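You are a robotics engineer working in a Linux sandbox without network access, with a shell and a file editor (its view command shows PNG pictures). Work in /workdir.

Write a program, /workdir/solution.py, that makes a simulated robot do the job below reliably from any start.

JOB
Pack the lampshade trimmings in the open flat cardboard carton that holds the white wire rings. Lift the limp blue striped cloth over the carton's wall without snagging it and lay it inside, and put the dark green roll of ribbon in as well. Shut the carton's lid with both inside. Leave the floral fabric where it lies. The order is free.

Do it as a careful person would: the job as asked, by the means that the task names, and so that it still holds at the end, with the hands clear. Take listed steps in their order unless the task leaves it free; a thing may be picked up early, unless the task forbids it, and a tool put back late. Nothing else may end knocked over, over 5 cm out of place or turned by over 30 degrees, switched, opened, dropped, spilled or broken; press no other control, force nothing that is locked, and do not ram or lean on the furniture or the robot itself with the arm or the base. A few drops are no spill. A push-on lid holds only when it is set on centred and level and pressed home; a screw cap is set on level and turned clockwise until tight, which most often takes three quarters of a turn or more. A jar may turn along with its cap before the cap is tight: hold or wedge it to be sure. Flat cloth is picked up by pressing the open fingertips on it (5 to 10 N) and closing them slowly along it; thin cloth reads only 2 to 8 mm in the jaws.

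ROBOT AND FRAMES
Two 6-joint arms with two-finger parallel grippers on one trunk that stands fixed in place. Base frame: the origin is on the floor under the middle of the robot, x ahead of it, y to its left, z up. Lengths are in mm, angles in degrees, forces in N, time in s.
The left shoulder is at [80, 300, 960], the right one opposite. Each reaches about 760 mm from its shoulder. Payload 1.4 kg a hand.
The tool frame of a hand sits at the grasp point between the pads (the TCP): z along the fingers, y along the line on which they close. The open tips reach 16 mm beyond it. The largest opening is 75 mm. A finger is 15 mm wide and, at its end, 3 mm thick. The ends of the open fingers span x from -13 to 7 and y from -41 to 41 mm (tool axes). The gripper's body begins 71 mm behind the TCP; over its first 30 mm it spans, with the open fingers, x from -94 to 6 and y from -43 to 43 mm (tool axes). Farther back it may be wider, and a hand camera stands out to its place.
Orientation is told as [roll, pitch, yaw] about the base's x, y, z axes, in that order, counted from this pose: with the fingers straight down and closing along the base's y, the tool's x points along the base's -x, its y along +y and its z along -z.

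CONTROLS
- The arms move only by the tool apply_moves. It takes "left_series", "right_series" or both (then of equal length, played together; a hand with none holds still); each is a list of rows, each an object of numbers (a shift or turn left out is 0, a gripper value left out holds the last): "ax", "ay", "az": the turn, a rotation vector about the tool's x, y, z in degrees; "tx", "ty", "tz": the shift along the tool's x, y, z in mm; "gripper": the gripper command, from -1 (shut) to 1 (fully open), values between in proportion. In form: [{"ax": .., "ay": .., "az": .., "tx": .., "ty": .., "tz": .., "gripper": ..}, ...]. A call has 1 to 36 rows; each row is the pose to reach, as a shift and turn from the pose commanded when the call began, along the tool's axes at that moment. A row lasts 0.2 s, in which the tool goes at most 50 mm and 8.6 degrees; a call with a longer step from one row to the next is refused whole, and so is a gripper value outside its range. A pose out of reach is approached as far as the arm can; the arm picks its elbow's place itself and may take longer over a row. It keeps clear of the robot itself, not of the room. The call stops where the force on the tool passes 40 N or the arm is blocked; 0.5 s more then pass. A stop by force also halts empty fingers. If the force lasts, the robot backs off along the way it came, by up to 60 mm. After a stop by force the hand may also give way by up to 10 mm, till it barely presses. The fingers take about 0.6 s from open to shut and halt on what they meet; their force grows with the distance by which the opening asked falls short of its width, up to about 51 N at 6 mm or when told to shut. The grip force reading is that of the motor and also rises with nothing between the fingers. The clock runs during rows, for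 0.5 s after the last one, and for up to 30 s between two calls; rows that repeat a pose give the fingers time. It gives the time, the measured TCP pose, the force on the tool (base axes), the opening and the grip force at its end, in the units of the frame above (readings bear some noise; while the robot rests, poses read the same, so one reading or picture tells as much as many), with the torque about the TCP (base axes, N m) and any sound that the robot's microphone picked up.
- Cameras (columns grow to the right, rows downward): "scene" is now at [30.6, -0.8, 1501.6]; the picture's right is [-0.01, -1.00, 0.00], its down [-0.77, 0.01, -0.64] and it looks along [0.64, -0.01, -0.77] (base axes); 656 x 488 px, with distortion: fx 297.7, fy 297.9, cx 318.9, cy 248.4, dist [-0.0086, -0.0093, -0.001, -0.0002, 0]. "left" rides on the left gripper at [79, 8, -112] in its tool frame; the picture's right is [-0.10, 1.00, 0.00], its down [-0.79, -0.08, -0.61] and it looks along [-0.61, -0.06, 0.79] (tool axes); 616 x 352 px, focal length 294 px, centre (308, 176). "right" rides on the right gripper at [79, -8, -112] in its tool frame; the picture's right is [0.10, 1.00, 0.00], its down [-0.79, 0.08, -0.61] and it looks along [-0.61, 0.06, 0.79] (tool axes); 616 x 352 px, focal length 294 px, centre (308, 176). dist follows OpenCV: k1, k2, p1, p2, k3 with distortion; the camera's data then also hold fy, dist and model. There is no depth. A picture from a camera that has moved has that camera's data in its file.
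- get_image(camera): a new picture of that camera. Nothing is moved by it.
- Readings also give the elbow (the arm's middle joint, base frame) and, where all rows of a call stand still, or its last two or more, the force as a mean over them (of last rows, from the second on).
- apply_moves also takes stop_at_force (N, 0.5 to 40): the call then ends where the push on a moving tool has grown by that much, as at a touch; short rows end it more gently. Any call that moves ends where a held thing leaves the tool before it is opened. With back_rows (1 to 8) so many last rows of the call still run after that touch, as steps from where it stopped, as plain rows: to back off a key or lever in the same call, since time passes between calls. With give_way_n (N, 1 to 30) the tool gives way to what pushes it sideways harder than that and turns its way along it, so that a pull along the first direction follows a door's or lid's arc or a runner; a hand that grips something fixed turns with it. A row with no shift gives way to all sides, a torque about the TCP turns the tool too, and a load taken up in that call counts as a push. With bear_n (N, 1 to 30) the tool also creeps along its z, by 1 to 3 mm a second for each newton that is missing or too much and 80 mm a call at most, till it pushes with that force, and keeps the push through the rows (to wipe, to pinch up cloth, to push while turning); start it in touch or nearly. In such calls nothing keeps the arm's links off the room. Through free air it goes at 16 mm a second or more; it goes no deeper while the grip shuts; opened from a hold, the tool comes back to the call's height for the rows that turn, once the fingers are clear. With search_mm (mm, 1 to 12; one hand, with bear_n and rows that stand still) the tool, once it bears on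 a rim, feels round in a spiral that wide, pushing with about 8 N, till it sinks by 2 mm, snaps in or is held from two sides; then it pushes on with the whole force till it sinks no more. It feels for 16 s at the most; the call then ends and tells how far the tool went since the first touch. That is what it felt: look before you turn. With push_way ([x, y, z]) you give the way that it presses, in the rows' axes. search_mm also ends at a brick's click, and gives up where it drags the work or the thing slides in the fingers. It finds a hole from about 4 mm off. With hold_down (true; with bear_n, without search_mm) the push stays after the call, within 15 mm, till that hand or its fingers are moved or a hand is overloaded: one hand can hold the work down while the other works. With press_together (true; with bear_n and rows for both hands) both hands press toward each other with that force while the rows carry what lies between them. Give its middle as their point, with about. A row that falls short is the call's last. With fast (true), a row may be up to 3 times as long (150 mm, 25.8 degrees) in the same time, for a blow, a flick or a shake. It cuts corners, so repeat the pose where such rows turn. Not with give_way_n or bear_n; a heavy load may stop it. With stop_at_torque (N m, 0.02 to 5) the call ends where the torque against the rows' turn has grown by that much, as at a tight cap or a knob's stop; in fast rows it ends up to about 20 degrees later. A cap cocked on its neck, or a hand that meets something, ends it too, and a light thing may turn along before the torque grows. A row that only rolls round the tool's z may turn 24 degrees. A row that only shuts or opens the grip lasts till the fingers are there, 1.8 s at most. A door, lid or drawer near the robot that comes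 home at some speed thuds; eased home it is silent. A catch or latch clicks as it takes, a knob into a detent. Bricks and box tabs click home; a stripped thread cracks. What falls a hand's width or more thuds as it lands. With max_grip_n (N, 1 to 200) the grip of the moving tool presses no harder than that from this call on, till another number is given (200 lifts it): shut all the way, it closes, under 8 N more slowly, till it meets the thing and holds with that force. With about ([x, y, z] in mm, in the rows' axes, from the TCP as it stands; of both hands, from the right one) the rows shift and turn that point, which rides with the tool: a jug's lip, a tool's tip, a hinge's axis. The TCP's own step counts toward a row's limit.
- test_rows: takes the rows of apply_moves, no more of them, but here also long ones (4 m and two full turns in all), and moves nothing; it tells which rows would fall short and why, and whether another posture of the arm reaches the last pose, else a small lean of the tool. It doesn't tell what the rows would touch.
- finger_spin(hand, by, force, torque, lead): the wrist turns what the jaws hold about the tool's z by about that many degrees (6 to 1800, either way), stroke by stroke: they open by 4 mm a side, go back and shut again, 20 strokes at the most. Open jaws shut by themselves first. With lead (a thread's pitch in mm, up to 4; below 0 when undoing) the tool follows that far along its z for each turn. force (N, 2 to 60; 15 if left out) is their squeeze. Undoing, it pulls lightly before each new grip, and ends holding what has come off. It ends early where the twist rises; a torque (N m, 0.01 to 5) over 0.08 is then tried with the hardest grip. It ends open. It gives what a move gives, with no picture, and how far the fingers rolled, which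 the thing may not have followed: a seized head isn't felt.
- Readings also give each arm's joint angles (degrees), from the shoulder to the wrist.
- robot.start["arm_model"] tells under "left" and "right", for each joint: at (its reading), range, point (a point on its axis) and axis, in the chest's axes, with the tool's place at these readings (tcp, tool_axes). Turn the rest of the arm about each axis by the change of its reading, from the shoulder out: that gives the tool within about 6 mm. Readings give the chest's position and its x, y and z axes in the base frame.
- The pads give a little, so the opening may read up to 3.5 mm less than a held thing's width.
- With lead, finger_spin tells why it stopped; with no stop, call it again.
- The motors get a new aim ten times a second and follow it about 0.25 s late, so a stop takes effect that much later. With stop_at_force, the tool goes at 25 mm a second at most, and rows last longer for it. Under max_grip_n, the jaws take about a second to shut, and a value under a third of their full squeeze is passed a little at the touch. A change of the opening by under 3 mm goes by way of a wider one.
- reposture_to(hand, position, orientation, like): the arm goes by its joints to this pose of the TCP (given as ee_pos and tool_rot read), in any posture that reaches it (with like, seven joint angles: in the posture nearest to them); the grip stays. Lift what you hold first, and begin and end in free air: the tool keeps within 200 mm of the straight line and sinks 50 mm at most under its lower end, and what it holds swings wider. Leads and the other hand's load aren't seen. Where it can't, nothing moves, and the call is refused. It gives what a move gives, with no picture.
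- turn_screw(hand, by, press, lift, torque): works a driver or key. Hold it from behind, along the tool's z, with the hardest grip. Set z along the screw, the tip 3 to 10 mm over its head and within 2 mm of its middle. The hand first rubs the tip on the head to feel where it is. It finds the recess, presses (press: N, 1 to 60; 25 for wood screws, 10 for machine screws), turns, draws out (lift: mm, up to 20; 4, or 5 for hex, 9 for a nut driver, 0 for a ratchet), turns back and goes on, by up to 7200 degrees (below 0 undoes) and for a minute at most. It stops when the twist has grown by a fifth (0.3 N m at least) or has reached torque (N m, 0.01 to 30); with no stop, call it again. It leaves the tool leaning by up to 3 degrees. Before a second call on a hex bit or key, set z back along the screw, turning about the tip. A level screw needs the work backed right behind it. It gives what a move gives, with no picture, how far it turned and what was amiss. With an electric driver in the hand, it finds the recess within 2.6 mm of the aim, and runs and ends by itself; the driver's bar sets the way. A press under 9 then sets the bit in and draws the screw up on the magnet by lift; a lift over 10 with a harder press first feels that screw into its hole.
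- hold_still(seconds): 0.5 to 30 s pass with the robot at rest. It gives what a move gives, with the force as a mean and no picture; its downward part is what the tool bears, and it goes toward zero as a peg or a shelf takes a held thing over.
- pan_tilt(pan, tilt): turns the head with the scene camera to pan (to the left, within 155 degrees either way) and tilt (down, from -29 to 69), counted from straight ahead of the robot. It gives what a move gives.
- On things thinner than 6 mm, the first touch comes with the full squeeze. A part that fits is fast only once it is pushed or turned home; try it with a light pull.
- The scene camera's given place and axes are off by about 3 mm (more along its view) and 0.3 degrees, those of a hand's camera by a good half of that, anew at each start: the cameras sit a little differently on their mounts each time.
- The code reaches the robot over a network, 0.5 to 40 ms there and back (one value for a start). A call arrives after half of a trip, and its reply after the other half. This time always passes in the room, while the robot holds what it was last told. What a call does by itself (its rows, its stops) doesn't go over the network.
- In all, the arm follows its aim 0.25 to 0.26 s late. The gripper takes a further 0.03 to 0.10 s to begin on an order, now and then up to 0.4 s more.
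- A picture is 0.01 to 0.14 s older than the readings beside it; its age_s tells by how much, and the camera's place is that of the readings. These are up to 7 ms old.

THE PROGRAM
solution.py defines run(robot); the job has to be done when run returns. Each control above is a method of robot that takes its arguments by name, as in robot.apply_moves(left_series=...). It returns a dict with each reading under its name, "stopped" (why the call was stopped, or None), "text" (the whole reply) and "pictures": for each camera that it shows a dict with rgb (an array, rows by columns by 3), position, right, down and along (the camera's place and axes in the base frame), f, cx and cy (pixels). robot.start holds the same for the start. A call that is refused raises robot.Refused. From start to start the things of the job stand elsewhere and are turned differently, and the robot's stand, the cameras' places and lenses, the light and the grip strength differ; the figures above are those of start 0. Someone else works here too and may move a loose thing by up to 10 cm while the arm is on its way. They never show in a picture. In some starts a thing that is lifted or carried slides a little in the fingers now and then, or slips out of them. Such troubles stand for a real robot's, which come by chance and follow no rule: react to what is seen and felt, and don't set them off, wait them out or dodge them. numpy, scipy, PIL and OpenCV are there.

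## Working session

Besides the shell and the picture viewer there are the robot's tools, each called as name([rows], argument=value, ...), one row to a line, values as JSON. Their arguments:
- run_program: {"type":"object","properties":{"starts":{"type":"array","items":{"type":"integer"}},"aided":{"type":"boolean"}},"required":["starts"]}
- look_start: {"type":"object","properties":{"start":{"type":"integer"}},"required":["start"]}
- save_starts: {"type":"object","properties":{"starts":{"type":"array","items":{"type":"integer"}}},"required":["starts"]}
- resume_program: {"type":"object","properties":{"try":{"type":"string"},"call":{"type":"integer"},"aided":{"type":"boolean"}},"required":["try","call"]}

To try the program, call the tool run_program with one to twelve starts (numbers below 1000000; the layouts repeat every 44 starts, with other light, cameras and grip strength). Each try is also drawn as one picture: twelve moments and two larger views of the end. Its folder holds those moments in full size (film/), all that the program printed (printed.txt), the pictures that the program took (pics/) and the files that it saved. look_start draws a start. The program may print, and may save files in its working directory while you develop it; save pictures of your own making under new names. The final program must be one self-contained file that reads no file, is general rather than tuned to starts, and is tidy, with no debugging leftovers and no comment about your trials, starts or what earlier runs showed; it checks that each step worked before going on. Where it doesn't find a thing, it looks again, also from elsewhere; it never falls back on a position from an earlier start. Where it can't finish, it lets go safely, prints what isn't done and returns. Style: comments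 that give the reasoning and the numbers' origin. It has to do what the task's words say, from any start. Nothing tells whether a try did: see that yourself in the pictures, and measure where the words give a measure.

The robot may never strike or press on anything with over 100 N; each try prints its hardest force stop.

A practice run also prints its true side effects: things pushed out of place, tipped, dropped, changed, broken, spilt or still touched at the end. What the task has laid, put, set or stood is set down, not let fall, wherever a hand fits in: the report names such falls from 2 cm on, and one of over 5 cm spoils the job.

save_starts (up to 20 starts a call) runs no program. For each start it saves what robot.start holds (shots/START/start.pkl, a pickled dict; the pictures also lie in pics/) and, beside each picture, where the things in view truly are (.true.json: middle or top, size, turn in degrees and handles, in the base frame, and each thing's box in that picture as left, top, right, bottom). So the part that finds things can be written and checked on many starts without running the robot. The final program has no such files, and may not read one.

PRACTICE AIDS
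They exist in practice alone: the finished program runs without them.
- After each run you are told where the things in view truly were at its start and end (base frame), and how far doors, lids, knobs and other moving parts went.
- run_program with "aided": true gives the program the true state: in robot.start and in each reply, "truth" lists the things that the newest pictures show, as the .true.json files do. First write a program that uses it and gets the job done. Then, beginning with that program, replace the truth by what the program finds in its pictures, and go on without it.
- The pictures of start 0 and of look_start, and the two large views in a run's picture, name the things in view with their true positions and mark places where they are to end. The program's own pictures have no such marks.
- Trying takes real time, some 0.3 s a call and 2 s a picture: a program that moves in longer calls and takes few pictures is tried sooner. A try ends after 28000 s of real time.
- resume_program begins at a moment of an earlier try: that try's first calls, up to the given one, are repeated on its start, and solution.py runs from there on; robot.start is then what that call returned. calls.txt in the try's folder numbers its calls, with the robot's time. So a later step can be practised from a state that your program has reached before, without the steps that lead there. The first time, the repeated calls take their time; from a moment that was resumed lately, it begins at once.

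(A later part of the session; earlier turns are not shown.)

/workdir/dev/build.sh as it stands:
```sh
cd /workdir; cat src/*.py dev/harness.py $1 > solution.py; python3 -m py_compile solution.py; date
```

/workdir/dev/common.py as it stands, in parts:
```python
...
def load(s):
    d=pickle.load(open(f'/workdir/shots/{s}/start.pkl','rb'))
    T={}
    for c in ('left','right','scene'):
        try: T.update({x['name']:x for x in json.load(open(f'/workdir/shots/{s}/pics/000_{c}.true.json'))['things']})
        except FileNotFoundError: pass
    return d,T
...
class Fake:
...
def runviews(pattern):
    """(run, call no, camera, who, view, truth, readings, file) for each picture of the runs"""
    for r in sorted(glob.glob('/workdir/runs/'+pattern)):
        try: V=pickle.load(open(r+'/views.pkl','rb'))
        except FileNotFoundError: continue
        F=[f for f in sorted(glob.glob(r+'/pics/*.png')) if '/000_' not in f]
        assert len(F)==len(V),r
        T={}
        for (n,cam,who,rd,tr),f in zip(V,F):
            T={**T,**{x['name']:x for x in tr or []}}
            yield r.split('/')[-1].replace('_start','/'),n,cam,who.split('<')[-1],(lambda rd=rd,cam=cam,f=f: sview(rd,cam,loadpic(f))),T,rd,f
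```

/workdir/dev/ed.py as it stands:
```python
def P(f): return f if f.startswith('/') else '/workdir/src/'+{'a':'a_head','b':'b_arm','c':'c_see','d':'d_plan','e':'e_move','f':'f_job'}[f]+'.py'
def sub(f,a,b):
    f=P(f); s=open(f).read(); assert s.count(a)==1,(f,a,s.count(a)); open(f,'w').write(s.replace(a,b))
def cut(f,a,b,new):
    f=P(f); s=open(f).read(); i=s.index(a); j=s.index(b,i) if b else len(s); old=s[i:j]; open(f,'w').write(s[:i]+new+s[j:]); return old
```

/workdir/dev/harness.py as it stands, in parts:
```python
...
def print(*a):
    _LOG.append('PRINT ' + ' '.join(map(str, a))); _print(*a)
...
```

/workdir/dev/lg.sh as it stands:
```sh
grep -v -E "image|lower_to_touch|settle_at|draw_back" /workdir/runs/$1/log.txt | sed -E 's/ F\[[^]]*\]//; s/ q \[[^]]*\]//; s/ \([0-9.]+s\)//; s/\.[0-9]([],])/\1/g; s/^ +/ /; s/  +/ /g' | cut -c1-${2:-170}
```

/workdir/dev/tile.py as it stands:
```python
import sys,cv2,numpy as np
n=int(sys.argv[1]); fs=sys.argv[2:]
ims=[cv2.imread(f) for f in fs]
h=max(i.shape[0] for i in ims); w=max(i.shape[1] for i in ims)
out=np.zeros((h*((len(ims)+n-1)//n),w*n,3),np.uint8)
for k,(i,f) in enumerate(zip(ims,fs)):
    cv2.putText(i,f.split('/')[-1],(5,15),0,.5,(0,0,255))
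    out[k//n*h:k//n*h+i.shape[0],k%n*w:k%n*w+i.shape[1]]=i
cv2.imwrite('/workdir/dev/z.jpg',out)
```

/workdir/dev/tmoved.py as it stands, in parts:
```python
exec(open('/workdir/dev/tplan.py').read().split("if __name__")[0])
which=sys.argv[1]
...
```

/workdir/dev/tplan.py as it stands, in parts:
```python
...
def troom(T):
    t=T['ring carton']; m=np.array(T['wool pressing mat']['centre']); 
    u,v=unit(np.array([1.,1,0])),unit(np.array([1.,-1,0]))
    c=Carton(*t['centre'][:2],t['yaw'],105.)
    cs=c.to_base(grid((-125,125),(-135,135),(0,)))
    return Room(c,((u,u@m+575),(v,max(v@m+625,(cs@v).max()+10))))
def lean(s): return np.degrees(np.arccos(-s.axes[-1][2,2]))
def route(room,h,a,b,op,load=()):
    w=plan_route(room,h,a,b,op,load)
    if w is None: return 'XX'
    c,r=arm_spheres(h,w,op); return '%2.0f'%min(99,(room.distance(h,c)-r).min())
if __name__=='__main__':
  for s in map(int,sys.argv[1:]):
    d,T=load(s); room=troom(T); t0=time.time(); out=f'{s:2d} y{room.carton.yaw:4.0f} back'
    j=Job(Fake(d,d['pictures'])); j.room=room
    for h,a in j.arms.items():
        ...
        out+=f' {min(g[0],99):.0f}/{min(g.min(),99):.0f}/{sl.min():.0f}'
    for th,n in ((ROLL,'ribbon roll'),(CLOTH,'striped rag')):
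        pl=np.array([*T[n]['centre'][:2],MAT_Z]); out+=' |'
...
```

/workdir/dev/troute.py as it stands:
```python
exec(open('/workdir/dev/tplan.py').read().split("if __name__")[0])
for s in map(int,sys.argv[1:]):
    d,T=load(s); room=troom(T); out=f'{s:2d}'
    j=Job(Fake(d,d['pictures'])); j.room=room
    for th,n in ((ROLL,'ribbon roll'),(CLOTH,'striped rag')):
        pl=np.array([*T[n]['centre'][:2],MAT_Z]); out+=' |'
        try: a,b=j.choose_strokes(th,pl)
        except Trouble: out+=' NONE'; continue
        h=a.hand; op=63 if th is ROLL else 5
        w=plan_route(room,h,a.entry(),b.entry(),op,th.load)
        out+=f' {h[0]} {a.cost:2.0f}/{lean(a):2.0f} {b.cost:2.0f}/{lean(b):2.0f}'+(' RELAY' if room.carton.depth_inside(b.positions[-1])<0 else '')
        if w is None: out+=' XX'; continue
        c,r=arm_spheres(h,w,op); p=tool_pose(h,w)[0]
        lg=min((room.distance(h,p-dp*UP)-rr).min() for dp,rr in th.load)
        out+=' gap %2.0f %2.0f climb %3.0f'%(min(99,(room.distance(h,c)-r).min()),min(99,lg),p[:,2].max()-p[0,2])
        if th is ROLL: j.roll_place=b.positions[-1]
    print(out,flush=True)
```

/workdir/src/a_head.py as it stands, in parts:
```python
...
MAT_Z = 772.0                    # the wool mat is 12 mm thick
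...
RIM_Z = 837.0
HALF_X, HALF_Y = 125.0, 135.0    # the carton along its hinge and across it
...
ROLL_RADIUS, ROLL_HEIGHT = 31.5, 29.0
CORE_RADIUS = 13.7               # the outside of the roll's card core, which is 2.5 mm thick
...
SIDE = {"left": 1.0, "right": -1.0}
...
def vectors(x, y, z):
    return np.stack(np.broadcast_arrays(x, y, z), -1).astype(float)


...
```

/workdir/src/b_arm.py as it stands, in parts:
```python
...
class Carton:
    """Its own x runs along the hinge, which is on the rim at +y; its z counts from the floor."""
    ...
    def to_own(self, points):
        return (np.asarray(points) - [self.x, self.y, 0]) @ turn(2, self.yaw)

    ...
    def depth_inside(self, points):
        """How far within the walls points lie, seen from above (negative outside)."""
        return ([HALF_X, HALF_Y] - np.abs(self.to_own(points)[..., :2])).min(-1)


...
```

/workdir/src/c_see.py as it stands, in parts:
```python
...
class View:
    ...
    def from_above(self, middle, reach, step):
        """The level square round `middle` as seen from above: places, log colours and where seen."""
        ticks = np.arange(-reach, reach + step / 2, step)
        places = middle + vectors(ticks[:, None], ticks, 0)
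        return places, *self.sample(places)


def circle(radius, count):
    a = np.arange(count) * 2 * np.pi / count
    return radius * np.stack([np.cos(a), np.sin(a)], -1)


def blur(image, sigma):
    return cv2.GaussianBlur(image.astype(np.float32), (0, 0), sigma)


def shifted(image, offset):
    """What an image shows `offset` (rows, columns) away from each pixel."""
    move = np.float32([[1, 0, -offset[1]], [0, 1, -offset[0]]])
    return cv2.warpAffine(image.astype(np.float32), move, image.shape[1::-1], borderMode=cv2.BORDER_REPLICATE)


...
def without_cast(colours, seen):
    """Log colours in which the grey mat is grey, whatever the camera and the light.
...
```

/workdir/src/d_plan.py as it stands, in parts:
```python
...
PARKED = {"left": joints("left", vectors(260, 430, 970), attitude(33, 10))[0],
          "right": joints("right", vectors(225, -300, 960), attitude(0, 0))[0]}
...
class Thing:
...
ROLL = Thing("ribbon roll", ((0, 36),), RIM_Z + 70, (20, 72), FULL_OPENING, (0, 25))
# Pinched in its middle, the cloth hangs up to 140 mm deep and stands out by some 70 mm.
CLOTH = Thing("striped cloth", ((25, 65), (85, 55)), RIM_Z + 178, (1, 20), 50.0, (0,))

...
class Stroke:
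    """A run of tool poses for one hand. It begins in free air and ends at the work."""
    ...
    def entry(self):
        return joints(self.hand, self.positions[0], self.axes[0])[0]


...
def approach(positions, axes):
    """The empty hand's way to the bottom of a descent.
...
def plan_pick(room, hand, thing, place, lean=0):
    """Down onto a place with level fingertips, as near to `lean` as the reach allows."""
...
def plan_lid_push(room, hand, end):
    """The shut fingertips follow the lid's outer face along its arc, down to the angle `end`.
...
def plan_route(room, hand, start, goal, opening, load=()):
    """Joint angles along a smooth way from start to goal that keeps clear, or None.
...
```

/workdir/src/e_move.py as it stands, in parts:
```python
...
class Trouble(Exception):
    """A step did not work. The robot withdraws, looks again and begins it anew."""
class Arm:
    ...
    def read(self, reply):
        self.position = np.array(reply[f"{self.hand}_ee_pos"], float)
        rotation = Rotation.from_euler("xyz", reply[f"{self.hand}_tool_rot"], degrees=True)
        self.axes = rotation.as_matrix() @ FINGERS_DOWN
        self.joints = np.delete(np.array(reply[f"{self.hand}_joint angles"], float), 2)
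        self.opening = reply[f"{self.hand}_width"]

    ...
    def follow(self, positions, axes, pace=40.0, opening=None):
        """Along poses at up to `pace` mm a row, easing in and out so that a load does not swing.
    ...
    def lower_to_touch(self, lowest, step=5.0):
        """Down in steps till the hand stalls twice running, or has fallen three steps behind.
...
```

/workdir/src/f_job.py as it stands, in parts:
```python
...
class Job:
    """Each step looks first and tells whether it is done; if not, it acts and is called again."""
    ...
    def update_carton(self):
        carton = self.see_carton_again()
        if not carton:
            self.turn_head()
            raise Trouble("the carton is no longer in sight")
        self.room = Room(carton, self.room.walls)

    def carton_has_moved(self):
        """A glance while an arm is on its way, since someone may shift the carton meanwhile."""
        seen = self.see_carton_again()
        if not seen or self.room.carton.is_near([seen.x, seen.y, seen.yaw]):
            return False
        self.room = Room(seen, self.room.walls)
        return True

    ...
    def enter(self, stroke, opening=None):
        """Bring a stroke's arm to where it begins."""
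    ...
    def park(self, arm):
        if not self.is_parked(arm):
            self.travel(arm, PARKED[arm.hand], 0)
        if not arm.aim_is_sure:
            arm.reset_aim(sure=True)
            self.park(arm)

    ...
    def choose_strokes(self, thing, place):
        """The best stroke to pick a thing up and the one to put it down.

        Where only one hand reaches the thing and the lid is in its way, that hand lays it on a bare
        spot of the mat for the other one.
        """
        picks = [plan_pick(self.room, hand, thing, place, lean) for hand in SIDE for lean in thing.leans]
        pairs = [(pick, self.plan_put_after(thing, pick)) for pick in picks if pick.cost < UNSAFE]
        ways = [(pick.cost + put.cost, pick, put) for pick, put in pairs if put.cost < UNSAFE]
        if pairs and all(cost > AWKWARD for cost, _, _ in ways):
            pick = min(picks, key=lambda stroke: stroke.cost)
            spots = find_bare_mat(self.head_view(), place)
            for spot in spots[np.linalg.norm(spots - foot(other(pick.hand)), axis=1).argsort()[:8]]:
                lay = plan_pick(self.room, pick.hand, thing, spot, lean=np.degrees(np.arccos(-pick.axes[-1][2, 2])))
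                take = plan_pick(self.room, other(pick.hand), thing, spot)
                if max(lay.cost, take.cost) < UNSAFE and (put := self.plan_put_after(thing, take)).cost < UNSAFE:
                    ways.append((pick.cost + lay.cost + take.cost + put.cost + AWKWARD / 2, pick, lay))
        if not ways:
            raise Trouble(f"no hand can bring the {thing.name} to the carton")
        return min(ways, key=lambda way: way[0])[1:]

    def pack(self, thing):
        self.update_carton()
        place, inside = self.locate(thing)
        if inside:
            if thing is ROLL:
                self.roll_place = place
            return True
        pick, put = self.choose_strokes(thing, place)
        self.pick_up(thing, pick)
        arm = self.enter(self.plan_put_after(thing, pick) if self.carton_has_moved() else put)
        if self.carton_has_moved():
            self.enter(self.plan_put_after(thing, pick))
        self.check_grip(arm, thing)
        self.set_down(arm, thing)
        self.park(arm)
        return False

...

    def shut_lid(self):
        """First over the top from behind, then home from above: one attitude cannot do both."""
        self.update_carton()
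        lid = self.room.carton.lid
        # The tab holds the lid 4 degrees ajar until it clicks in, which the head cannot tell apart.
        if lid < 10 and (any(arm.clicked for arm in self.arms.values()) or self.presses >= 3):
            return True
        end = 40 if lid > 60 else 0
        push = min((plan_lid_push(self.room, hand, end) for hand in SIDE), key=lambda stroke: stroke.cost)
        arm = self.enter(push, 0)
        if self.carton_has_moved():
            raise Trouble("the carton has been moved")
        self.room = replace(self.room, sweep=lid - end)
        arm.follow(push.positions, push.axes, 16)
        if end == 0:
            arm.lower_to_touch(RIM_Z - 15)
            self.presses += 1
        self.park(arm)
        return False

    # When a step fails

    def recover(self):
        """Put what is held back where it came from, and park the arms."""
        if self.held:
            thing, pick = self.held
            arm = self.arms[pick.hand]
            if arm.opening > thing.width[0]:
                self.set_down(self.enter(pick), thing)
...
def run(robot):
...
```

```bash
cd /workdir; for s in 58 59 67; do sh dev/lg.sh 015_start$s | sed -n '/plan_lid_push/,$p' | sed -E 's/TRUE.*carton/TRUE carton/' | head -24; echo; done; sh dev/lg.sh 015_start61 | sed -n '/plan_draw/,$p' | sed -E 's/TRUE.*carton/TRUE carton/' | head -30
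```

```text
 plan_lid_push: left cost 2.4 end [537. -27. 976.] lean 76
 plan_lid_push: right cost 0.3 end [576. -75. 985.] lean 40
67 t=114.2 travel<enter r [347, -238, 1009] w 0.0 g 38.7 
 fit_carton: carton 568 -82 yaw 126.4 lid 105.5
69 t=120.5 shut_lid<carry_out r [573, -78, 986] w 0.0 g 38.4 
 TRUE carton [568, -85, 798] 0 ; lid 41.1
70 t=124.1 withdraw<travel r [350, -237, 1014] w 0.0 g 38.4 
71 t=125.8 travel<park r [225, -299, 960] w 0.0 g 38.2 
 fit_carton: carton 572 -84 yaw 126.8 lid 41.0
 plan_lid_push: left cost 2.8 end [604. -19. 853.] lean 43
 plan_lid_push: right cost 1.5 end [614. -46. 854.] lean 38
73 t=132.0 travel<enter r [526, -113, 1030] w 0.0 g 38.8 
 fit_carton: carton 572 -84 yaw 125.6 lid 40.5
75 t=137.2 shut_lid<carry_out r [615, -46, 863] w 0.0 g 38.4 
 TRUE carton [568, -85, 798] 0 ; lid 2.3
 TRUE carton [568, -85, 798] 0 ; lid 0.6
 TRUE carton [569, -85, 798] 0 ; lid -0.0
79 t=142.6 withdraw<travel r [530, -108, 1022] w 0.0 g 38.6 
80 t=145.1 travel<park r [228, -299, 960] w 0.0 g 39.1 
 fit_carton: carton 572 -83 yaw 125.6 lid 0.0
PRINT The roll and the cloth are in the carton, and its lid is shut.

 plan_lid_push: left cost 4.2 end [529. -6. 973.] lean 86
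 plan_lid_push: right cost 57071.4 end [547. 22. 947.] lean 39
67 t=110.3 travel<enter l [748, 150, 1003] w 0.0 g 42.4 
 fit_carton: carton 591 -68 yaw -54.8 lid 106.5
69 t=116.3 shut_lid<carry_out l [531, -4, 977] w 0.0 g 42.0 
 TRUE carton [582, -66, 798] 0 ; lid 41.3
70 t=119.8 withdraw<travel l [744, 144, 1005] w 0.0 g 42.7 
 TRUE carton [582, -66, 798] 0 ; lid 41.2
71 t=123.8 travel<park l [263, 429, 969] w 0.0 g 42.1 
 fit_carton: carton 591 -69 yaw -54.8 lid 41.5
 plan_lid_push: left cost 4.0 end [505. -72. 854.] lean 38
 plan_lid_push: right cost 4.5 end [ 519. -113. 856.] lean 16
73 t=130.7 travel<enter l [590, -4, 1029] w 0.0 g 42.4 
 fit_carton: carton 591 -69 yaw -54.8 lid 41.5
75 t=135.8 shut_lid<carry_out l [507, -72, 862] w 0.0 g 42.7 
 TRUE carton [582, -66, 798] 0 ; lid 1.4
 TRUE carton [582, -66, 798] 0 ; lid -0.0
 TRUE carton [582, -66, 798] 0 ; lid -0.0
79 t=140.8 withdraw<travel l [591, -7, 1032] w 0.0 g 42.3 
80 t=144.5 travel<park l [263, 430, 971] w 0.0 g 41.9 
 fit_carton: carton 590 -70 yaw -54.8 lid 0.0
PRINT The roll and the cloth are in the carton, and its lid is shut.

 plan_lid_push: left cost 2.4 end [553. -19. 977.] lean 77
 plan_lid_push: right cost 0.3 end [589. -65. 984.] lean 45
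64 t=112.0 travel<enter r [366, -236, 1010] w 0.0 g 39.5 
 fit_carton: carton 582 -71 yaw 127.6 lid 106.5
66 t=118.5 shut_lid<carry_out r [585, -68, 985] w 0.0 g 39.5 
 TRUE carton [580, -73, 798] 0 ; lid 37.1
67 t=122.2 withdraw<travel r [365, -231, 1010] w 0.0 g 39.4 
68 t=124.1 travel<park r [223, -299, 960] w 0.0 g 39.3 
 fit_carton: carton 581 -73 yaw 127.6 lid 37.0
 plan_lid_push: left cost 2.8 end [612. -8. 852.] lean 45
 plan_lid_push: right cost 1.6 end [623. -38. 853.] lean 43
70 t=130.6 travel<enter r [548, -96, 1026] w 0.0 g 39.3 
 fit_carton: carton 581 -73 yaw 127.6 lid 37.0
72 t=135.4 shut_lid<carry_out r [630, -35, 874] w 0.0 g 39.8 ['heard: click']
 TRUE carton [585, -71, 798] 0 ; lid -0.0
 TRUE carton [585, -71, 798] 0 ; lid -0.0
 TRUE carton [588, -70, 798] 0 ; lid -0.0
75 t=139.6 withdraw<travel r [548, -90, 1012] w 0.0 g 39.1 
76 t=142.3 travel<park r [226, -298, 958] w 0.0 g 40.2 
 TRUE carton [588, -70, 798] 0 ; lid -0.0
 fit_carton: carton 589 -68 yaw 128.4 lid 0.0
PRINT The roll and the cloth are in the carton, and its lid is shut.

 plan_draw: left cost 2.1 end [514. -7. 818.] lean 20, 33
 plan_draw: right cost 1.5 end [512. -5. 818.] lean 12, 36
72 t=111.0 travel<enter r [511, -5, 925] w 0.0 g 38.4 
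73 t=113.0 clear_sill<carry_out r [512, -3, 827] w 0.0 g 37.9 
74 t=114.9 shift<clear_sill r [479, 22, 812] w 0.0 g 38.0 
 TRUE carton [541, -87, 798] 0 ; lid 105.2
75 t=116.2 shift<clear_sill r [512, -5, 821] w 0.0 g 37.8 
76 t=118.0 withdraw<travel r [510, -5, 912] w 0.0 g 38.2 
77 t=120.9 travel<park r [228, -298, 960] w 0.0 g 37.6 
 fit_carton: carton 550 -84 yaw -48.8 lid 104.0
 plan_draw: left cost 2.0 end [514. -6. 818.] lean 20, 33
 plan_draw: right cost 1.5 end [512. -3. 818.] lean 12, 35
79 t=125.8 travel<enter r [510, -6, 925] w 0.0 g 37.3 
80 t=127.8 clear_sill<carry_out r [514, -2, 827] w 0.0 g 38.0 
81 t=129.9 shift<clear_sill r [479, 25, 811] w 0.0 g 38.0 
 TRUE carton [540, -85, 798] 0 ; lid 105.3
82 t=131.2 shift<clear_sill r [512, -2, 822] w 0.0 g 37.2 
83 t=133.1 withdraw<travel r [511, -3, 913] w 0.0 g 38.3 
84 t=136.0 travel<park r [226, -299, 962] w 0.0 g 37.5 
 fit_carton: carton 548 -81 yaw -49.6 lid 104.5
 fit_carton: carton 548 -81 yaw -49.6 lid 104.5
 plan_lid_push: left cost 2.8 end [507. -50. 977.] lean 70
 plan_lid_push: right cost 13025.0 end [495. 12. 942.] lean 53
87 t=145.0 travel<enter l [707, 126, 1011] w 0.0 g 41.5 
 fit_carton: carton 548 -81 yaw -49.6 lid 105.0
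89 t=151.2 shut_lid<carry_out l [511, -48, 985] w 0.0 g 41.5 
 TRUE carton [540, -85, 798] 0 ; lid 42.8
90 t=154.8 withdraw<travel l [704, 124, 1011] w 0.0 g 41.4 
91 t=158.5 travel<park l [262, 429, 968] w 0.0 g 41.7 
 fit_carton: carton 548 -82 yaw -49.2 lid 43.0
```

```bash
cd /workdir/dev && cat > tlid.py <<'E'
exec(open('/workdir/dev/tplan.py').read().split("if __name__")[0])
for s,p in [(11,(352,0)),(26,(373,-35)),(28,(479,-14)),(28,(492,-7)),(35,(417,-46)),(35,(462,-1))]:
  for lid in map(float,sys.argv[1:]):
    d,T=load(s); room=troom(T); room=replace(room,carton=replace(room.carton,lid=lid))
    j=Job(Fake(d,d['pictures'])); j.room=room
    out=f'{s:2d} {p} lid {lid}'
    for th,pl in ((ROLL,vectors(*p,MAT_Z)),(CLOTH,vectors(*T['striped rag']['centre'][:2],MAT_Z))):
        try:
            a,b=j.choose_strokes(th,pl)
            h=a.hand; e=Stroke(h,*approach(a.positions,a.axes),0).entry()
            out+=f' | {h[0]} {a.cost:2.0f}/{lean(a):2.0f} {b.cost:2.0f}/{lean(b):2.0f}'+(' RELAY' if room.carton.depth_inside(b.positions[-1])<0 else '')
            out+=' r '+' '.join([route(room,h,PARKED[h],e,75),route(room,h,a.entry(),b.entry(),63 if th is ROLL else 5,th.load)])
        except Trouble: out+=' | NONE '+' '.join('%.0f'%plan_pick(room,h,th,pl).cost for h in SIDE)
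    print(out,flush=True)
E
export OMP_NUM_THREADS=1 OPENBLAS_NUM_THREADS=1; (python3 tlid.py 92 > m1.txt &  python3 tlid.py 85 > m2.txt; wait); cat m1.txt m2.txt
```

```text
11 (352, 0) lid 92.0 | r 10/35  1/34 r 37 20 | r  7/36  1/19 r 38 38
26 (373, -35) lid 92.0 | l 15/36  4/29 r 42 13 | l  0/ 2  4/26 r 99 32
28 (479, -14) lid 92.0 | r  6/40  8/35 r 40 23 | l  1/12  0/12 RELAY r 63 64
28 (492, -7) lid 92.0 | r  8/40  8/35 r 41 22 | l  1/12  0/12 RELAY r 63 64
35 (417, -46) lid 92.0 | NONE 2454 20517 | r  7/35  1/19 r 39 45
35 (462, -1) lid 92.0 | l 13/40  4/38 RELAY r 99 14 | r  7/35  1/19 r 39 45
11 (352, 0) lid 85.0 | r  3/ 5  2/ 4 r 22 32 | r  7/36  2/19 r 38 30
26 (373, -35) lid 85.0 | l  8/34  3/29 r 47 18 | l  0/ 2  6/35 r 99 31
28 (479, -14) lid 85.0 | r  5/40 13/39 r 59 22 | l  1/12  0/12 RELAY r 87 94
28 (492, -7) lid 85.0 | r  5/40 13/39 r 45 22 | l  1/12  0/12 RELAY r 87 94
35 (417, -46) lid 85.0 | l 15/40  4/38 RELAY r 93 24 | r  7/35  1/19 r 40 30
35 (462, -1) lid 85.0 | l  5/40  4/38 RELAY r 99 33 | r  7/35  1/19 r 40 30
```

```bash
cd /workdir/dev && python3 - <<'E'
from ed import *
sub('f','''        """The best stroke to pick a thing up and the one to put it down.
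''','''        """The best stroke to pick a thing up and the one to put it down, or None.
''')
sub('f','''        if not ways:
            raise Trouble(f"no hand can bring the {thing.name} to the carton")
        return min(ways, key=lambda way: way[0])[1:]
''','''        return min(ways, key=lambda way: way[0])[1:] if ways else None
''')
sub('f','''        pick, put = self.choose_strokes(thing, place)
        self.pick_up''','''        carton, strokes = self.room.carton, self.choose_strokes(thing, place)
        if not strokes:
            if carton.lid < 92 or carton.to_own(place)[1] < HALF_Y:
                raise Trouble(f"no hand can bring the {thing.name} to the carton")
            self.push_lid(86)    # it leans out over the thing; upright, it leaves room on both its sides
            return False
        pick, put = strokes
        self.pick_up''')
cut('f','    def shut_lid(self):','    # When a step fails','''    def push_lid(self, end):
        push = min((plan_lid_push(self.room, hand, end) for hand in SIDE), key=lambda stroke: stroke.cost)
        arm = self.enter(push, 0)
        if self.carton_has_moved():
            raise Trouble("the carton has been moved")
        self.room = replace(self.room, sweep=self.room.carton.lid - end)
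        arm.follow(push.positions, push.axes, 16)
        if end == 0:
            arm.lower_to_touch(RIM_Z - 15)
            self.presses += 1
        self.park(arm)

    def shut_lid(self):
        """First over the top from behind, then home from above: one attitude cannot do both."""
        self.update_carton()
        lid = self.room.carton.lid
        # The tab holds the lid 4 degrees ajar until it clicks in, which the head cannot tell apart.
        if lid < 10 and (any(arm.clicked for arm in self.arms.values()) or self.presses >= 3):
            return True
        self.push_lid(40 if lid > 60 else 0)
        return False

''')
E
sed -i 's/a,b=j.choose_strokes(th,pl)/a,b=cs(j,th,pl)/' tplan.py troute.py tmoved.py tlid.py
sed -i 's/^def lean(s)/def cs(j,th,pl):\n    r=j.choose_strokes(th,pl)\n    if not r: raise Trouble()\n    return r\ndef lean(s)/' tplan.py
cd ..; sh dev/build.sh; head -20 runs/015_start55/calls.txt
```

```text
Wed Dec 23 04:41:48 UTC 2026
1 1.2 s apply_moves
2 3.7 s apply_moves
3 5.0 s apply_moves
4 6.8 s apply_moves
5 7.8 s pan_tilt
6 7.8 s get_image
7 14.8 s get_image
8 16.9 s get_image
9 26.3 s apply_moves
10 27.9 s apply_moves
11 27.9 s get_image
12 29.1 s apply_moves
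13 29.8 s apply_moves
14 29.9 s get_image
15 31.6 s apply_moves
16 35.9 s apply_moves
17 36.0 s get_image
18 37.6 s get_image
19 40.5 s get_image
20 42.3 s get_image
```

resume_program(try="015_start55", call=17, aided=true)

```text
start 55: the program ran to its end; ended at 218 s after 97 calls; force stops 0; side effects: none; picture: runs/016_start55/film.png
truly, at the start (base frame, mm): ribbon roll middle [272.0, 38.0, 786.0], turned -41.0 degrees; ring carton middle [566.0, -97.0, 798.0], turned 42.0 degrees; striped rag middle [448.0, 169.0, 788.0], its own corners [[392.0, 151.0, 773.0], [399.0, 125.0, 798.0], [507.0, 81.0, 782.0], [405.0, 181.0, 782.0]], 27% lying open; ring carton lid middle [450.0, 31.0, 972.0], turned to 105.1 degrees (shut 0.0, open 120.0); wool pressing mat middle [311.0, 311.0, 766.0], turned -45.0 degrees; iron rest middle [530.0, 332.0, 779.0], turned 135.0 degrees; floral fabric piece middle [215.0, 352.0, 773.0], its own corners [[-8.0, 376.0, 772.0], [243.0, 150.0, 772.0], [416.0, 321.0, 780.0], [168.0, 546.0, 772.0]], 100% lying open; wire ring middle [563.0, -102.0, 765.0], turned -138.0 degrees; wire ring middle [571.0, -89.0, 768.0], turned -96.0 degrees; small spray bottle trigger middle [637.0, 579.0, 940.0], turned to -0.0 degrees (shut 0.0, open 20.0); craft iron middle [723.0, 169.0, 817.0], turned 132.0 degrees; small spray bottle middle [665.0, 566.0, 872.0], turned -25.0 degrees
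truly, at the end (base frame, mm): ribbon roll middle [539.0, -172.0, 781.0], turned -67.0 degrees; ring carton middle [568.0, -97.0, 798.0], turned 42.0 degrees; striped rag middle [542.0, -89.0, 777.0], its own corners [[489.0, -102.0, 764.0], [485.0, -119.0, 794.0], [508.0, -150.0, 771.0], [506.0, -85.0, 787.0]], 22% lying open; ring carton lid middle [572.0, -101.0, 838.0], turned to -0.0 degrees (shut 0.0, open 120.0); floral fabric piece middle [215.0, 352.0, 773.0], its own corners [[-8.0, 376.0, 772.0], [243.0, 150.0, 772.0], [416.0, 321.0, 780.0], [168.0, 546.0, 772.0]], 100% lying open; wool pressing mat middle [311.0, 311.0, 766.0], turned -45.0 degrees; iron rest middle [530.0, 332.0, 779.0], turned 135.0 degrees; small spray bottle trigger middle [637.0, 579.0, 940.0], turned to -0.0 degrees (shut 0.0, open 20.0); wire ring middle [565.0, -102.0, 765.0], turned -138.0 degrees; wire ring middle [572.0, -89.0, 769.0], turned -96.0 degrees
truly, parts that move: ring carton lid turns from 0 (shut) to 120 (open) degrees: 105.1 at the start, -0 to 105.1 on the way, -0 at the end; small spray bottle trigger turns from 0 (shut) to 20 (open) degrees: -0 at the start, -0 to -0 on the way, -0 at the end; iron dial turns from 0 (shut) to 240 (open) degrees: 0 at the start, 0 to 0 on the way, 0 at the end
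The roll and the cloth are in the carton, and its lid is shut.
```

```bash
cd /workdir; sh dev/lg.sh 016_start55 150 | grep -v -E "plan_p(ick|ut).*cost [0-9]{4}" | sed -n 5,90p
```

```text
 find_sill: None
 find_sill: Sill(corner=array([ 678.08115047, -212.72436305, 1000. ]), outward=array([ 0.69465837, -0.7193398 , 0. ]), onward=array([ 0.7193398 , 0.69
 fit_carton: carton 568 -96 yaw 42.0 lid 105.5
 find_roll: [352, 0, 801]
 plan_lid_push: left cost 0.3 end [ 476. 2. 1055.] lean 42
 plan_lid_push: right cost 1.2 end [ 471. -2. 1050.] lean 67
9 t=55.7 travel<enter l [388, 105, 1012] w 0.0 g 39.9 
 fit_carton: carton 567 -96 yaw 42.0 lid 105.0
11 t=60.0 push_lid<pack l [477, 7, 1058] w 0.0 g 39.8 
 TRUE roll [352, 0, 786] 0 ; rag [448, 169, 788] 821.0 773.0; carton [566, -97, 798] 0 ; lid 85.2
12 t=62.1 withdraw<travel l [388, 100, 1013] w 0.0 g 40.3 
 TRUE roll [352, 0, 786] 0 ; rag [448, 169, 788] 821.0 773.0; carton [566, -97, 798] 0 ; lid 84.8
13 t=64.8 travel<park l [267, 430, 969] w 0.0 g 39.8 
 fit_carton: carton 567 -96 yaw 42.4 lid 84.5
 find_roll: [352, 0, 801]
 plan_pick: left cost 4.1 end [352. 0. 788.] lean 28
 plan_pick: left cost 1.6 end [352. 0. 788.] lean 29
 plan_pick: right cost 2.7 end [352. 0. 788.] lean 5
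 plan_pick: right cost 6.3 end [352. 0. 788.] lean 33
 plan_put: right cost 2.5 end [ 538. -163. 780.] lean 5
 plan_put: right cost 2.5 end [ 550. -159. 780.] lean 26
16 t=74.8 travel<enter r [345, -19, 907] w 74.9 g 0.1 
17 t=76.1 pick_up<pack r [353, -4, 838] w 74.9 g 0.1 
 find_roll: [346, 16, 801]
 fit_core: [346, 12, 806]
 find_roll: [345, 13, 806]
 fit_core: [344, 14, 804]
 find_roll: [344, 14, 804]
 fit_core: [344, 13, 806]
24 t=79.4 shift<grip_roll r [345, 17, 827] w 74.9 g 0.0 
35 t=87.5 shift<grip_roll r [344, 17, 787] w 74.9 g 0.0 
36 t=89.0 set_opening<grip_roll r [344, 17, 787] w 63.0 g 52.3 
37 t=90.9 withdraw<pick_up r [351, -4, 892] w 62.1 g 46.0 
 TRUE roll [357, -16, 891] 1 ; rag [448, 169, 788] 821.0 773.0; carton [566, -97, 798] 0 ; lid 84.8
39 t=98.2 travel<enter r [537, -170, 905] w 62.1 g 46.3 
 TRUE roll [537, -177, 898] 20 ; rag [448, 169, 788] 821.0 773.0; carton [566, -97, 798] 0 ; lid 84.8
 fit_carton: carton 567 -96 yaw 42.4 lid 84.5
41 t=102.4 set_down<pack r [537, -168, 788] w 62.1 g 46.2 
 TRUE roll [535, -175, 785] 8 ; rag [448, 169, 788] 821.0 773.0; carton [566, -97, 798] 0 ; lid 84.8
44 t=104.6 shift<set_down r [537, -168, 789] w 62.1 g 46.6 
 TRUE roll [535, -175, 787] 8 ; rag [448, 169, 788] 821.0 773.0; carton [566, -97, 798] 0 ; lid 84.8
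45 t=105.5 set_opening<release r [539, -168, 789] w 74.9 g 0.0 
 TRUE roll [538, -172, 781] 6 ; rag [448, 169, 788] 821.0 773.0; carton [566, -97, 798] 0 ; lid 84.8
46 t=107.5 withdraw<travel r [537, -168, 890] w 74.9 g 0.1 
47 t=110.0 travel<park r [229, -302, 953] w 0.0 g 40.3 
 fit_carton: carton 567 -96 yaw 42.4 lid 84.5
 find_roll: None
 plan_look: left cost 8.2 end [ 313. -149. 1035.] lean 28
 plan_look: right cost 2.8 end [ 415. -170. 1031.] lean 12
50 t=113.7 travel<enter r [417, -175, 1025] w 0.0 g 40.0 
52 t=114.4 withdraw<travel r [417, -175, 1026] w 0.0 g 40.0 
53 t=116.3 travel<park r [222, -300, 955] w 0.0 g 39.9 
 find_roll: None
54 t=121.2 travel<enter l [319, -145, 1038] w 0.0 g 39.9 
56 t=122.0 withdraw<travel l [319, -145, 1038] w 0.0 g 39.4 
57 t=126.7 travel<park l [263, 429, 970] w 0.0 g 39.6 
 find_roll: [508, -168, 801]
 fit_carton: carton 569 -96 yaw 42.4 lid 84.5
 find_cloth: (2311, 3) mean [456. 171. 792.]
 judge_cloth: [456, 170, 792], False
 plan_pick: left cost 0.3 end [456. 170. 788.] lean 7
 plan_pick: right cost 7.3 end [456. 170. 788.] lean 37
 plan_put: right cost 1.8 end [558. -91. 799.] lean 21
60 t=135.5 travel<enter r [380, 77, 913] w 74.6 g 0.0 
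61 t=137.4 pick_up<pack r [457, 166, 841] w 74.6 g 0.2 
 find_cloth: (3794, 3) mean [475. 206. 792.]
63 t=139.0 grip_cloth<pick_up r [460, 172, 804] w 74.6 g 0.1 
 TRUE roll [538, -172, 781] 6 ; rag [447, 173, 782] 810.0 773.0; carton [566, -97, 798] 0 ; lid 84.8
 TRUE roll [538, -172, 781] 6 ; rag [448, 174, 782] 811.0 773.0; carton [566, -97, 798] 0 ; lid 84.8
66 t=147.9 set_opening<grip_cloth r [464, 179, 802] w 8.3 g 20.3 
 TRUE roll [538, -172, 781] 6 ; rag [455, 174, 783] 817.0 773.0; carton [566, -97, 798] 0 ; lid 84.8
67 t=150.9 withdraw<pick_up r [459, 166, 993] w 8.3 g 19.9 
 TRUE roll [538, -172, 781] 6 ; rag [459, 166, 944] 999.0 840.0; carton [566, -97, 798] 0 ; lid 84.8
 TRUE roll [538, -172, 781] 6 ; rag [459, 166, 944] 999.0 841.0; carton [566, -97, 798] 0 ; lid 84.8
 find_cloth: (711, 3) mean [453. 161. 913.]
 find_hang: 132.04
 TRUE roll [538, -172, 781] 6 ; rag [459, 166, 945] 1000.0 842.0; carton [566, -97, 798] 0 ; lid 84.8
70 t=157.6 travel<enter r [561, -96, 1012] w 8.0 g 17.8 
 TRUE roll [538, -172, 781] 6 ; rag [558, -90, 968] 1023.0 864.0; carton [566, -97, 798] 0 ; lid 84.8
 TRUE roll [538, -172, 781] 6 ; rag [557, -90, 968] 1023.0 864.0; carton [566, -97, 798] 0 ; lid 84.8
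 fit_carton: carton 568 -97 yaw 42.0 lid 85.0
72 t=162.5 set_down<pack r [559, -96, 797] w 7.7 g 17.3 
 TRUE roll [538, -172, 781] 6 ; rag [542, -93, 778] 814.0 764.0; carton [566, -97, 798] 0 ; lid 84.8
73 t=168.0 set_opening<release r [558, -96, 794] w 50.6 g 0.1 
 TRUE roll [538, -172, 781] 6 ; rag [541, -88, 777] 814.0 764.0; carton [566, -97, 798] 0 ; lid 84.8
74 t=170.8 withdraw<travel r [558, -96, 998] w 50.6 g 0.1 
```

```bash
cd /workdir/dev; export OMP_NUM_THREADS=1 OPENBLAS_NUM_THREADS=1; cat > tcarry.py <<'E'
exec(open('/workdir/dev/tplan.py').read().split("if __name__")[0])
CLOTH=replace(CLOTH,carry_z=RIM_Z+float(sys.argv[1]))
for s in range(44):
    d,T=load(s); room=troom(T); out=f'{s:2d}'
    j=Job(Fake(d,d['pictures'])); j.room=room
    th=CLOTH; pl=np.array([*T['striped rag']['centre'][:2],MAT_Z])
    try: a,b=cs(j,th,pl)
    except Trouble: print(out+' NONE',flush=True); continue
    h=a.hand
    w=plan_route(room,h,a.entry(),b.entry(),5,th.load)
    out+=f' {h[0]} {a.cost:2.0f}/{lean(a):2.0f} {b.cost:2.0f}/{lean(b):2.0f} {a.positions[0,2]-RIM_Z:.0f} {b.positions[0,2]-RIM_Z:.0f}'+(' RELAY' if room.carton.depth_inside(b.positions[-1])<0 else '')
    if w is None: out+=' XX'
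    print(out,flush=True)
E
(python3 tcarry.py 178 > m1.txt &  python3 tcarry.py 210 > m2.txt; wait); paste m1.txt m2.txt
```

```text
 0 l  0/ 1  2/24 178 178	 0 l  0/ 2  3/26 210 210
 1 l  0/ 9  2/26 178 178	 1 l  0/ 9  3/26 210 210
 2 l  0/ 3  3/25 178 178	 2 l  0/ 3  3/27 210 210
 3 l  1/13  2/23 178 178	 3 l  1/13  2/24 210 210
 4 l  7/32 30/59 178 178	 4 l  7/31 27/60 210 210
 5 l  0/ 3  9/47 178 178	 5 l  0/ 4  9/44 210 210
 6 l  0/ 3  5/33 178 178	 6 l  0/ 3  5/34 210 210
 7 l  0/ 2  3/25 178 178	 7 l  0/ 3  3/27 210 210
 8 l  0/ 2  3/28 178 178	 8 l  0/ 3  3/27 210 210
 9 l  0/ 7 10/46 178 178	 9 l  1/ 7 10/48 210 210
10 l  0/ 2  3/27 178 178	10 l  0/ 3  3/26 210 210
11 l  5/28  2/28 178 178 RELAY	11 l  5/28  2/28 210 210 RELAY
12 l  0/ 1  2/23 178 178	12 l  0/ 2  3/25 210 210
13 r  7/37  7/36 178 178	13 r  7/37  8/37 210 210
14 l  0/ 3  5/31 178 178	14 l  0/ 4  6/39 210 210
15 l  0/ 2  4/28 178 178	15 l  0/ 3  4/30 210 210
16 l  0/ 3  7/41 178 178	16 l  0/ 4  6/36 210 210
17 l  0/ 2  4/30 178 178	17 l  0/ 3  4/30 210 210
18 l  2/18  4/27 178 178	18 l  2/18  4/26 210 210
19 l  0/ 1  2/23 178 178	19 l  0/ 2  2/23 210 210
20 r  7/37  2/22 178 178	20 r  7/37  2/22 210 210
21 l  1/12  1/17 178 178	21 l  1/12  1/17 210 210
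22 l  1/13  4/27 178 178	22 l  1/13  5/34 210 210
23 l  0/ 2  5/31 178 178	23 l  0/ 3  5/35 210 210
24 l  1/12  2/22 178 178	24 l  1/12  2/21 210 210
25 l  0/ 3  5/32 178 178	25 l  0/ 4  6/31 210 210
26 l  0/ 2  4/33 178 178	26 l  0/ 3  4/27 210 210
27 l  3/20 19/56 178 178	27 l  3/11 19/57 210 210
28 l  3/17  1/17 178 178 RELAY	28 l  4/18  1/18 210 210 RELAY
29 l  1/13  6/36 178 178	29 l  1/13  6/38 210 210
30 l  0/ 2  4/28 178 178	30 l  0/ 3  5/32 210 210
31 l  0/ 3  8/39 178 178	31 l  0/ 4  8/38 210 210
32 l  0/ 3 11/46 178 178	32 l  1/ 4 11/50 210 210
33 NONE	33 NONE
34 l  0/ 9  2/21 178 178	34 l  0/ 9  2/23 210 210
35 l  4/25  2/25 178 178 RELAY	35 l  4/25  2/25 210 210 RELAY
36 l  0/ 2  4/29 178 178	36 l  0/ 3  5/33 210 210
37 l  0/ 3  7/38 178 178	37 l  0/ 4  7/42 210 210
38 l  1/13  2/23 178 178	38 l  1/13  2/24 210 210
39 r  7/37  3/29 178 178	39 r  7/37  3/20 210 210
40 l  0/ 3  5/35 178 178	40 l  0/ 3  5/35 210 210
41 l  0/ 5  7/42 178 178	41 l  0/ 5  8/44 210 210
42 l  1/13  4/27 178 178	42 l  1/13  5/34 210 210
43 l  0/ 3  7/41 178 178	43 l  0/ 4  8/41 210 210
```

```bash
cd /workdir/dev; python3 - <<'E'
from ed import *
sub('d','''# Pinched in its middle, the cloth hangs up to 140 mm deep and stands out by some 70 mm.
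CLOTH = Thing("striped cloth", ((25, 65), (85, 55)), RIM_Z + 178,''','''# Pinched in its middle, the cloth hangs up to 155 mm deep and stands out by some 70 mm. A stretched
# arm stays 20 mm under its aim.
CLOTH = Thing("striped cloth", ((25, 65), (100, 55)), RIM_Z + 210,''')
E
python3 - <<'E'
exec(open('/workdir/dev/common.py').read())
import subprocess
F=[]
for r,n,cam,who,v,T,rd,f in runviews('016*'):
    if 48<=n<=57: F.append(f); print(n,cam,who)
subprocess.run(['python3','tile.py','2']+F)
E
```

```text
Traceback (most recent call last):
  File "<stdin>", line 4, in <module>
  File "<string>", line 28, in runviews
AssertionError: /workdir/runs/016_start55
```

View /workdir/dev/z.jpg

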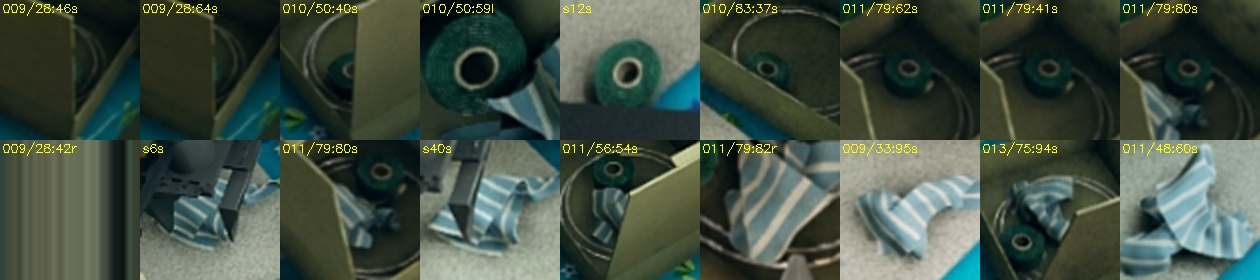

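```bash
cd /workdir/dev; ls ../runs/016_start55/pics/*.png | xargs -n1 basename | tr '\n' ' '; grep image ../runs/016_start55/log.txt | head -20
```

```text
022_scene.png 028_scene.png 029_scene.png 030_scene.png 033_scene.png 038_scene.png 039_scene.png 043_right.png 046_right.png 048_right.png 066_scene.png 069_scene.png 079_scene.png 080_scene.png 082_right.png 087_left.png 090_scene.png 091_scene.png 095_right.png 102_scene.png 103_scene.png 105_scene.png 111_scene.png 112_scene.png 114_right.png 117_scene.png 118_scene.png 120_scene.png 125_scene.png 127_scene.png 134_scene.png 6 image scene head_view<survey
7 image scene head_view<see_carton_again
8 image scene head_view<locate
10 image scene head_view<see_carton_again
14 image scene head_view<see_carton_again
15 image scene head_view<locate
18 image right hand_view<grip_roll
21 image right hand_view<grip_roll
23 image right hand_view<grip_roll
38 image scene head_view<see_carton_again
40 image scene head_view<see_carton_again
48 image scene head_view<see_carton_again
49 image scene head_view<locate
51 image right hand_view<hand_views
55 image left hand_view<hand_views
58 image scene head_view<see_carton_again
59 image scene head_view<locate
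62 image right hand_view<grip_cloth
68 image scene head_view<pick_up
69 image scene head_view<see_carton_again
```

```bash
cd /workdir/dev; P=../runs/016_start55/pics; python3 tile.py 2 $P/082_right.png $P/087_left.png $P/114_right.png $P/080_scene.png
```

```text
(no output)
```

View /workdir/dev/z.jpg

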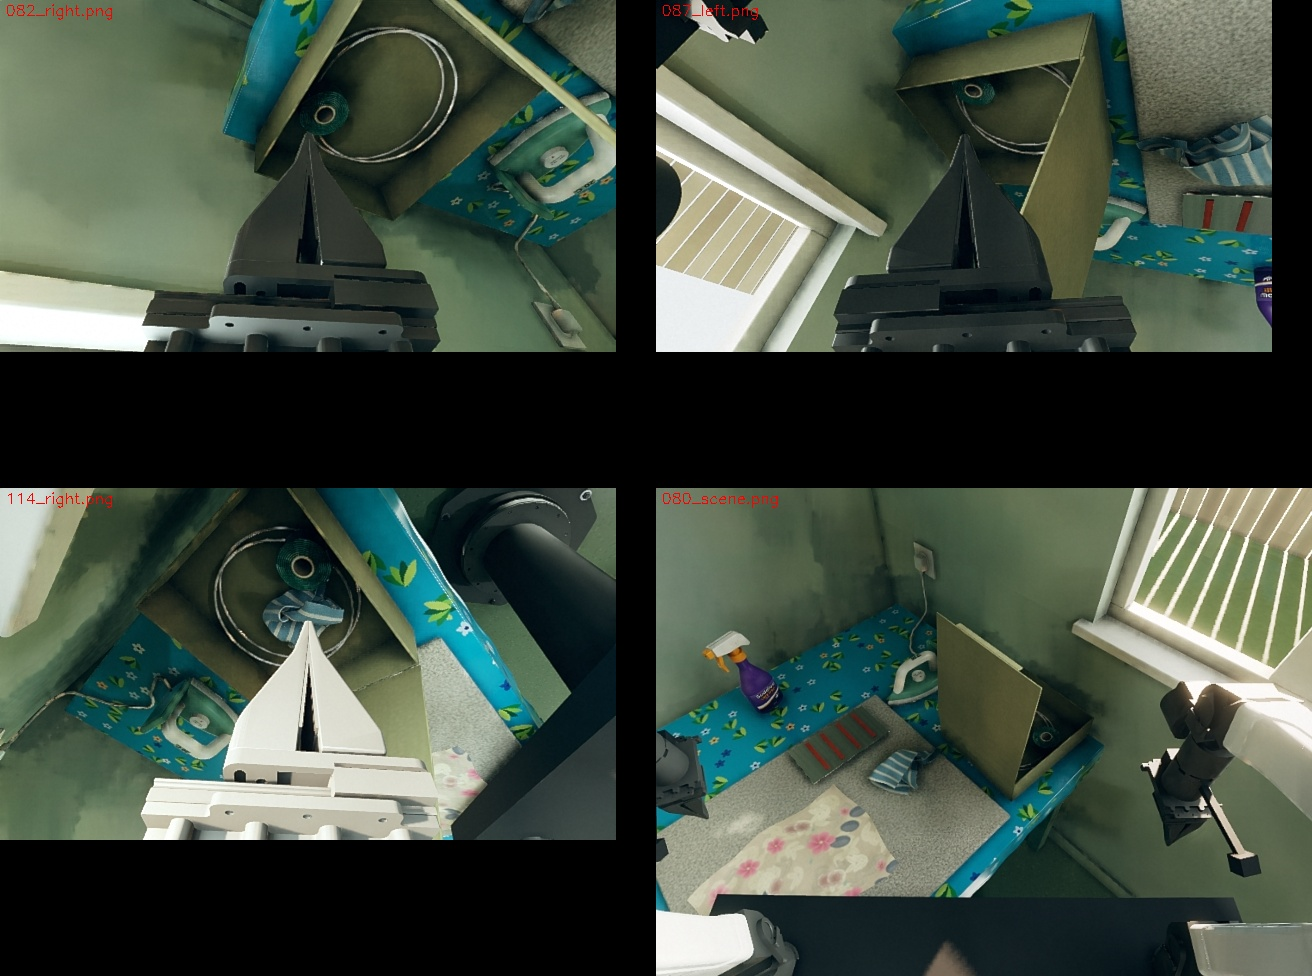

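```bash
cd /workdir/dev; sed -i "s/        assert len(F)==len(V),r/        F=F[len(F)-len(V):]/" common.py; cat t5.py; cat > t10.py <<'E'
exec(open('/workdir/dev/common.py').read())
def parts(view, middle, reach, step=2.0):
    places, colours, seen = view.from_above(middle, reach, step)
    c0=colours; colours = without_cast(colours, seen)
    sharp, smooth = blur(colours, 1 / step), blur(colours, 2.5 / step) * seen[..., None]
    L = []
    for ray in circle(1 / step, 16):
        core_red, core_green, core_blue = np.moveaxis(shifted(sharp, (CORE_RADIUS - 1.5) * ray), -1, 0)
        red, green, blue = np.moveaxis(shifted(smooth, (CORE_RADIUS + ROLL_RADIUS) / 2 * ray), -1, 0)
        L.append([2 * (core_blue - smooth[..., 2]), 1 + core_red - core_green, core_red - red, 2 * (green - red), 1.5 + 10 * (green - blue)])
    L=np.array(L); lk = np.sort(L.min(1), 0)[4] * seen
    return places,lk,L,(colours-c0)[0,0]
if __name__=='__main__':
  for r,n,cam,who,v,T,rd,f in runviews(sys.argv[1]):
    if who not in('locate','hand_views'): continue
    view=v(); places,lk,L,cast=parts(view,vectors(450,0,801),450)
    t=np.array(T['ribbon roll']['centre']); near=np.linalg.norm((places-t)[...,:2],axis=-1)<45
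    tc=T['ring carton']; c=Carton(*tc['centre'][:2],tc['yaw'],105.)
    i=np.unravel_index(np.where(near,lk,-9).argmax(),lk.shape)
    print(r,n,cam,'in' if c.depth_inside(t)>0 else '  ','true %.2f'%lk[i],np.sort(L[:,:,i[0],i[1]],0)[4].round(2),'false %.2f'%lk[~near].max(),'false inside %.2f'%lk[~near&(c.depth_inside(places)>0)].max(),cast.round(2),flush=True)
E
export OMP_NUM_THREADS=1; (python3 t10.py '01[46]*' > m1.txt & python3 t10.py '015*' >m2.txt; wait); cat m1.txt m2.txt | awk '{for(i=1;i<=NF;i++) if($i=="true") t=$(i+1); if (t<0.7) print}'; cat m1.txt m2.txt | grep -o "false [0-9.]* " | sort | tail -3;  cat m1.txt m2.txt | grep -o "inside [0-9.]* " | sort | tail -3
```

```text
exec(open('/workdir/dev/common.py').read())
src=open('/workdir/src/c_see.py').read(); i=src.index('def find_roll'); j=src.index('def judge_cloth')
exec(src[i:j].replace('    return places[np.unravel','    globals().update(L=likeness,PL=places)\n    return places[np.unravel').replace('    return places[labels','    globals().update(W=weights,LB=labels,PC=places)\n    return places[labels'))
def views():
    if 's' in sys.argv[2:]:
      for s in range(48):
        d,T=load(s)
        for cam in ('scene',): yield f's{s}{cam[0]}',sview(d,cam),T
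    done=set()
    for r,n,cam,who,vf,T,rd,f in runviews(sys.argv[1]):
        key=(r,cam,tuple((np.array(T['ribbon roll']['centre'])//50).tolist()),tuple((np.array(T['striped rag']['centre'])//50).tolist()))
        if who in('views_of','locate','hand_views') and key not in done: done.add(key); yield f'{r}:{n}{cam[0]}',vf(),T
A=[];B=[];ER=[]
def crop(v,p,name):
    im=cv2.getRectSubPix(v.rgb.astype(np.uint8),(70,70),tuple(v.project(p))); im=cv2.resize(im[:,:,::-1],(140,140),interpolation=cv2.INTER_CUBIC); cv2.putText(im,name,(2,12),0,.4,(0,255,255)); return im
for name,v,T in views():
    if 'ribbon roll' in T:
        c=np.array(T['ribbon roll']['centre'],float)+[0,0,14]; c=v.on_level(c,801)
        p=find_roll(v,vectors(450,0,801),450); far=np.linalg.norm(PL-c,axis=-1)>60
        if p is not None and name[-1]=='s': ER.append(np.linalg.norm(p-c))
        A.append((name,L[~far].max() if (~far).any() else 0,L[far].max(),crop(v,PL[far][L[far].argmax()],name),crop(v,c,name)))
    if 'striped rag' in T:
        c=np.array(T['striped rag']['centre'],float)
        find_cloth(v,vectors(450,0,CLOTH_Z),450); near=np.unique(LB[np.linalg.norm(PC-c,axis=-1)<70]); w=W.copy(); w[near]=0
        B.append((name,W[near].max(),w.max(),crop(v,PC[LB==w.argmax()].mean(0),name),crop(v,c,name)))
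tiles=[]
for X in (A,B):
    print('false',[(x[0],round(float(x[2]),2)) for x in sorted(X,key=lambda x:-x[2])[:5]])
    print('true',[(x[0],round(float(x[1]),2)) for x in sorted(X,key=lambda x:x[1])[:12]])
    tiles.append(np.hstack([x[4] for x in sorted(X,key=lambda x:x[1])[:9]]))
print(np.sort(ER)[-6:].round())
cv2.imwrite('/workdir/dev/z.jpg',np.vstack(tiles),[1,95])
016/55 49 scene in true -0.03 [ 0.04  0.66  0.01 -0.02  0.89] false 0.10 false inside 0.04 [0.02 0.   0.14]
016/55 51 right in true 0.30 [1.45 1.04 1.52 1.33 0.3 ] false 0.03 false inside 0.00 [0.12 0.   0.19]
016/55 55 left in true 0.49 [0.85 0.86 0.77 1.18 1.08] false 0.02 false inside 0.01 [0.07 0.   0.15]
016/55 59 scene in true -0.03 [ 0.07  0.65 -0.01 -0.03  0.94] false 0.09 false inside 0.03 [0.02 0.   0.14]
016/55 77 scene in true -0.04 [ 0.05  0.58  0.04 -0.03  0.83] false 0.12 false inside 0.02 [0.02 0.   0.14]
false 0.31 
false 0.35 
false 0.35 
inside 0.17 
inside 0.18 
inside 0.22 
```

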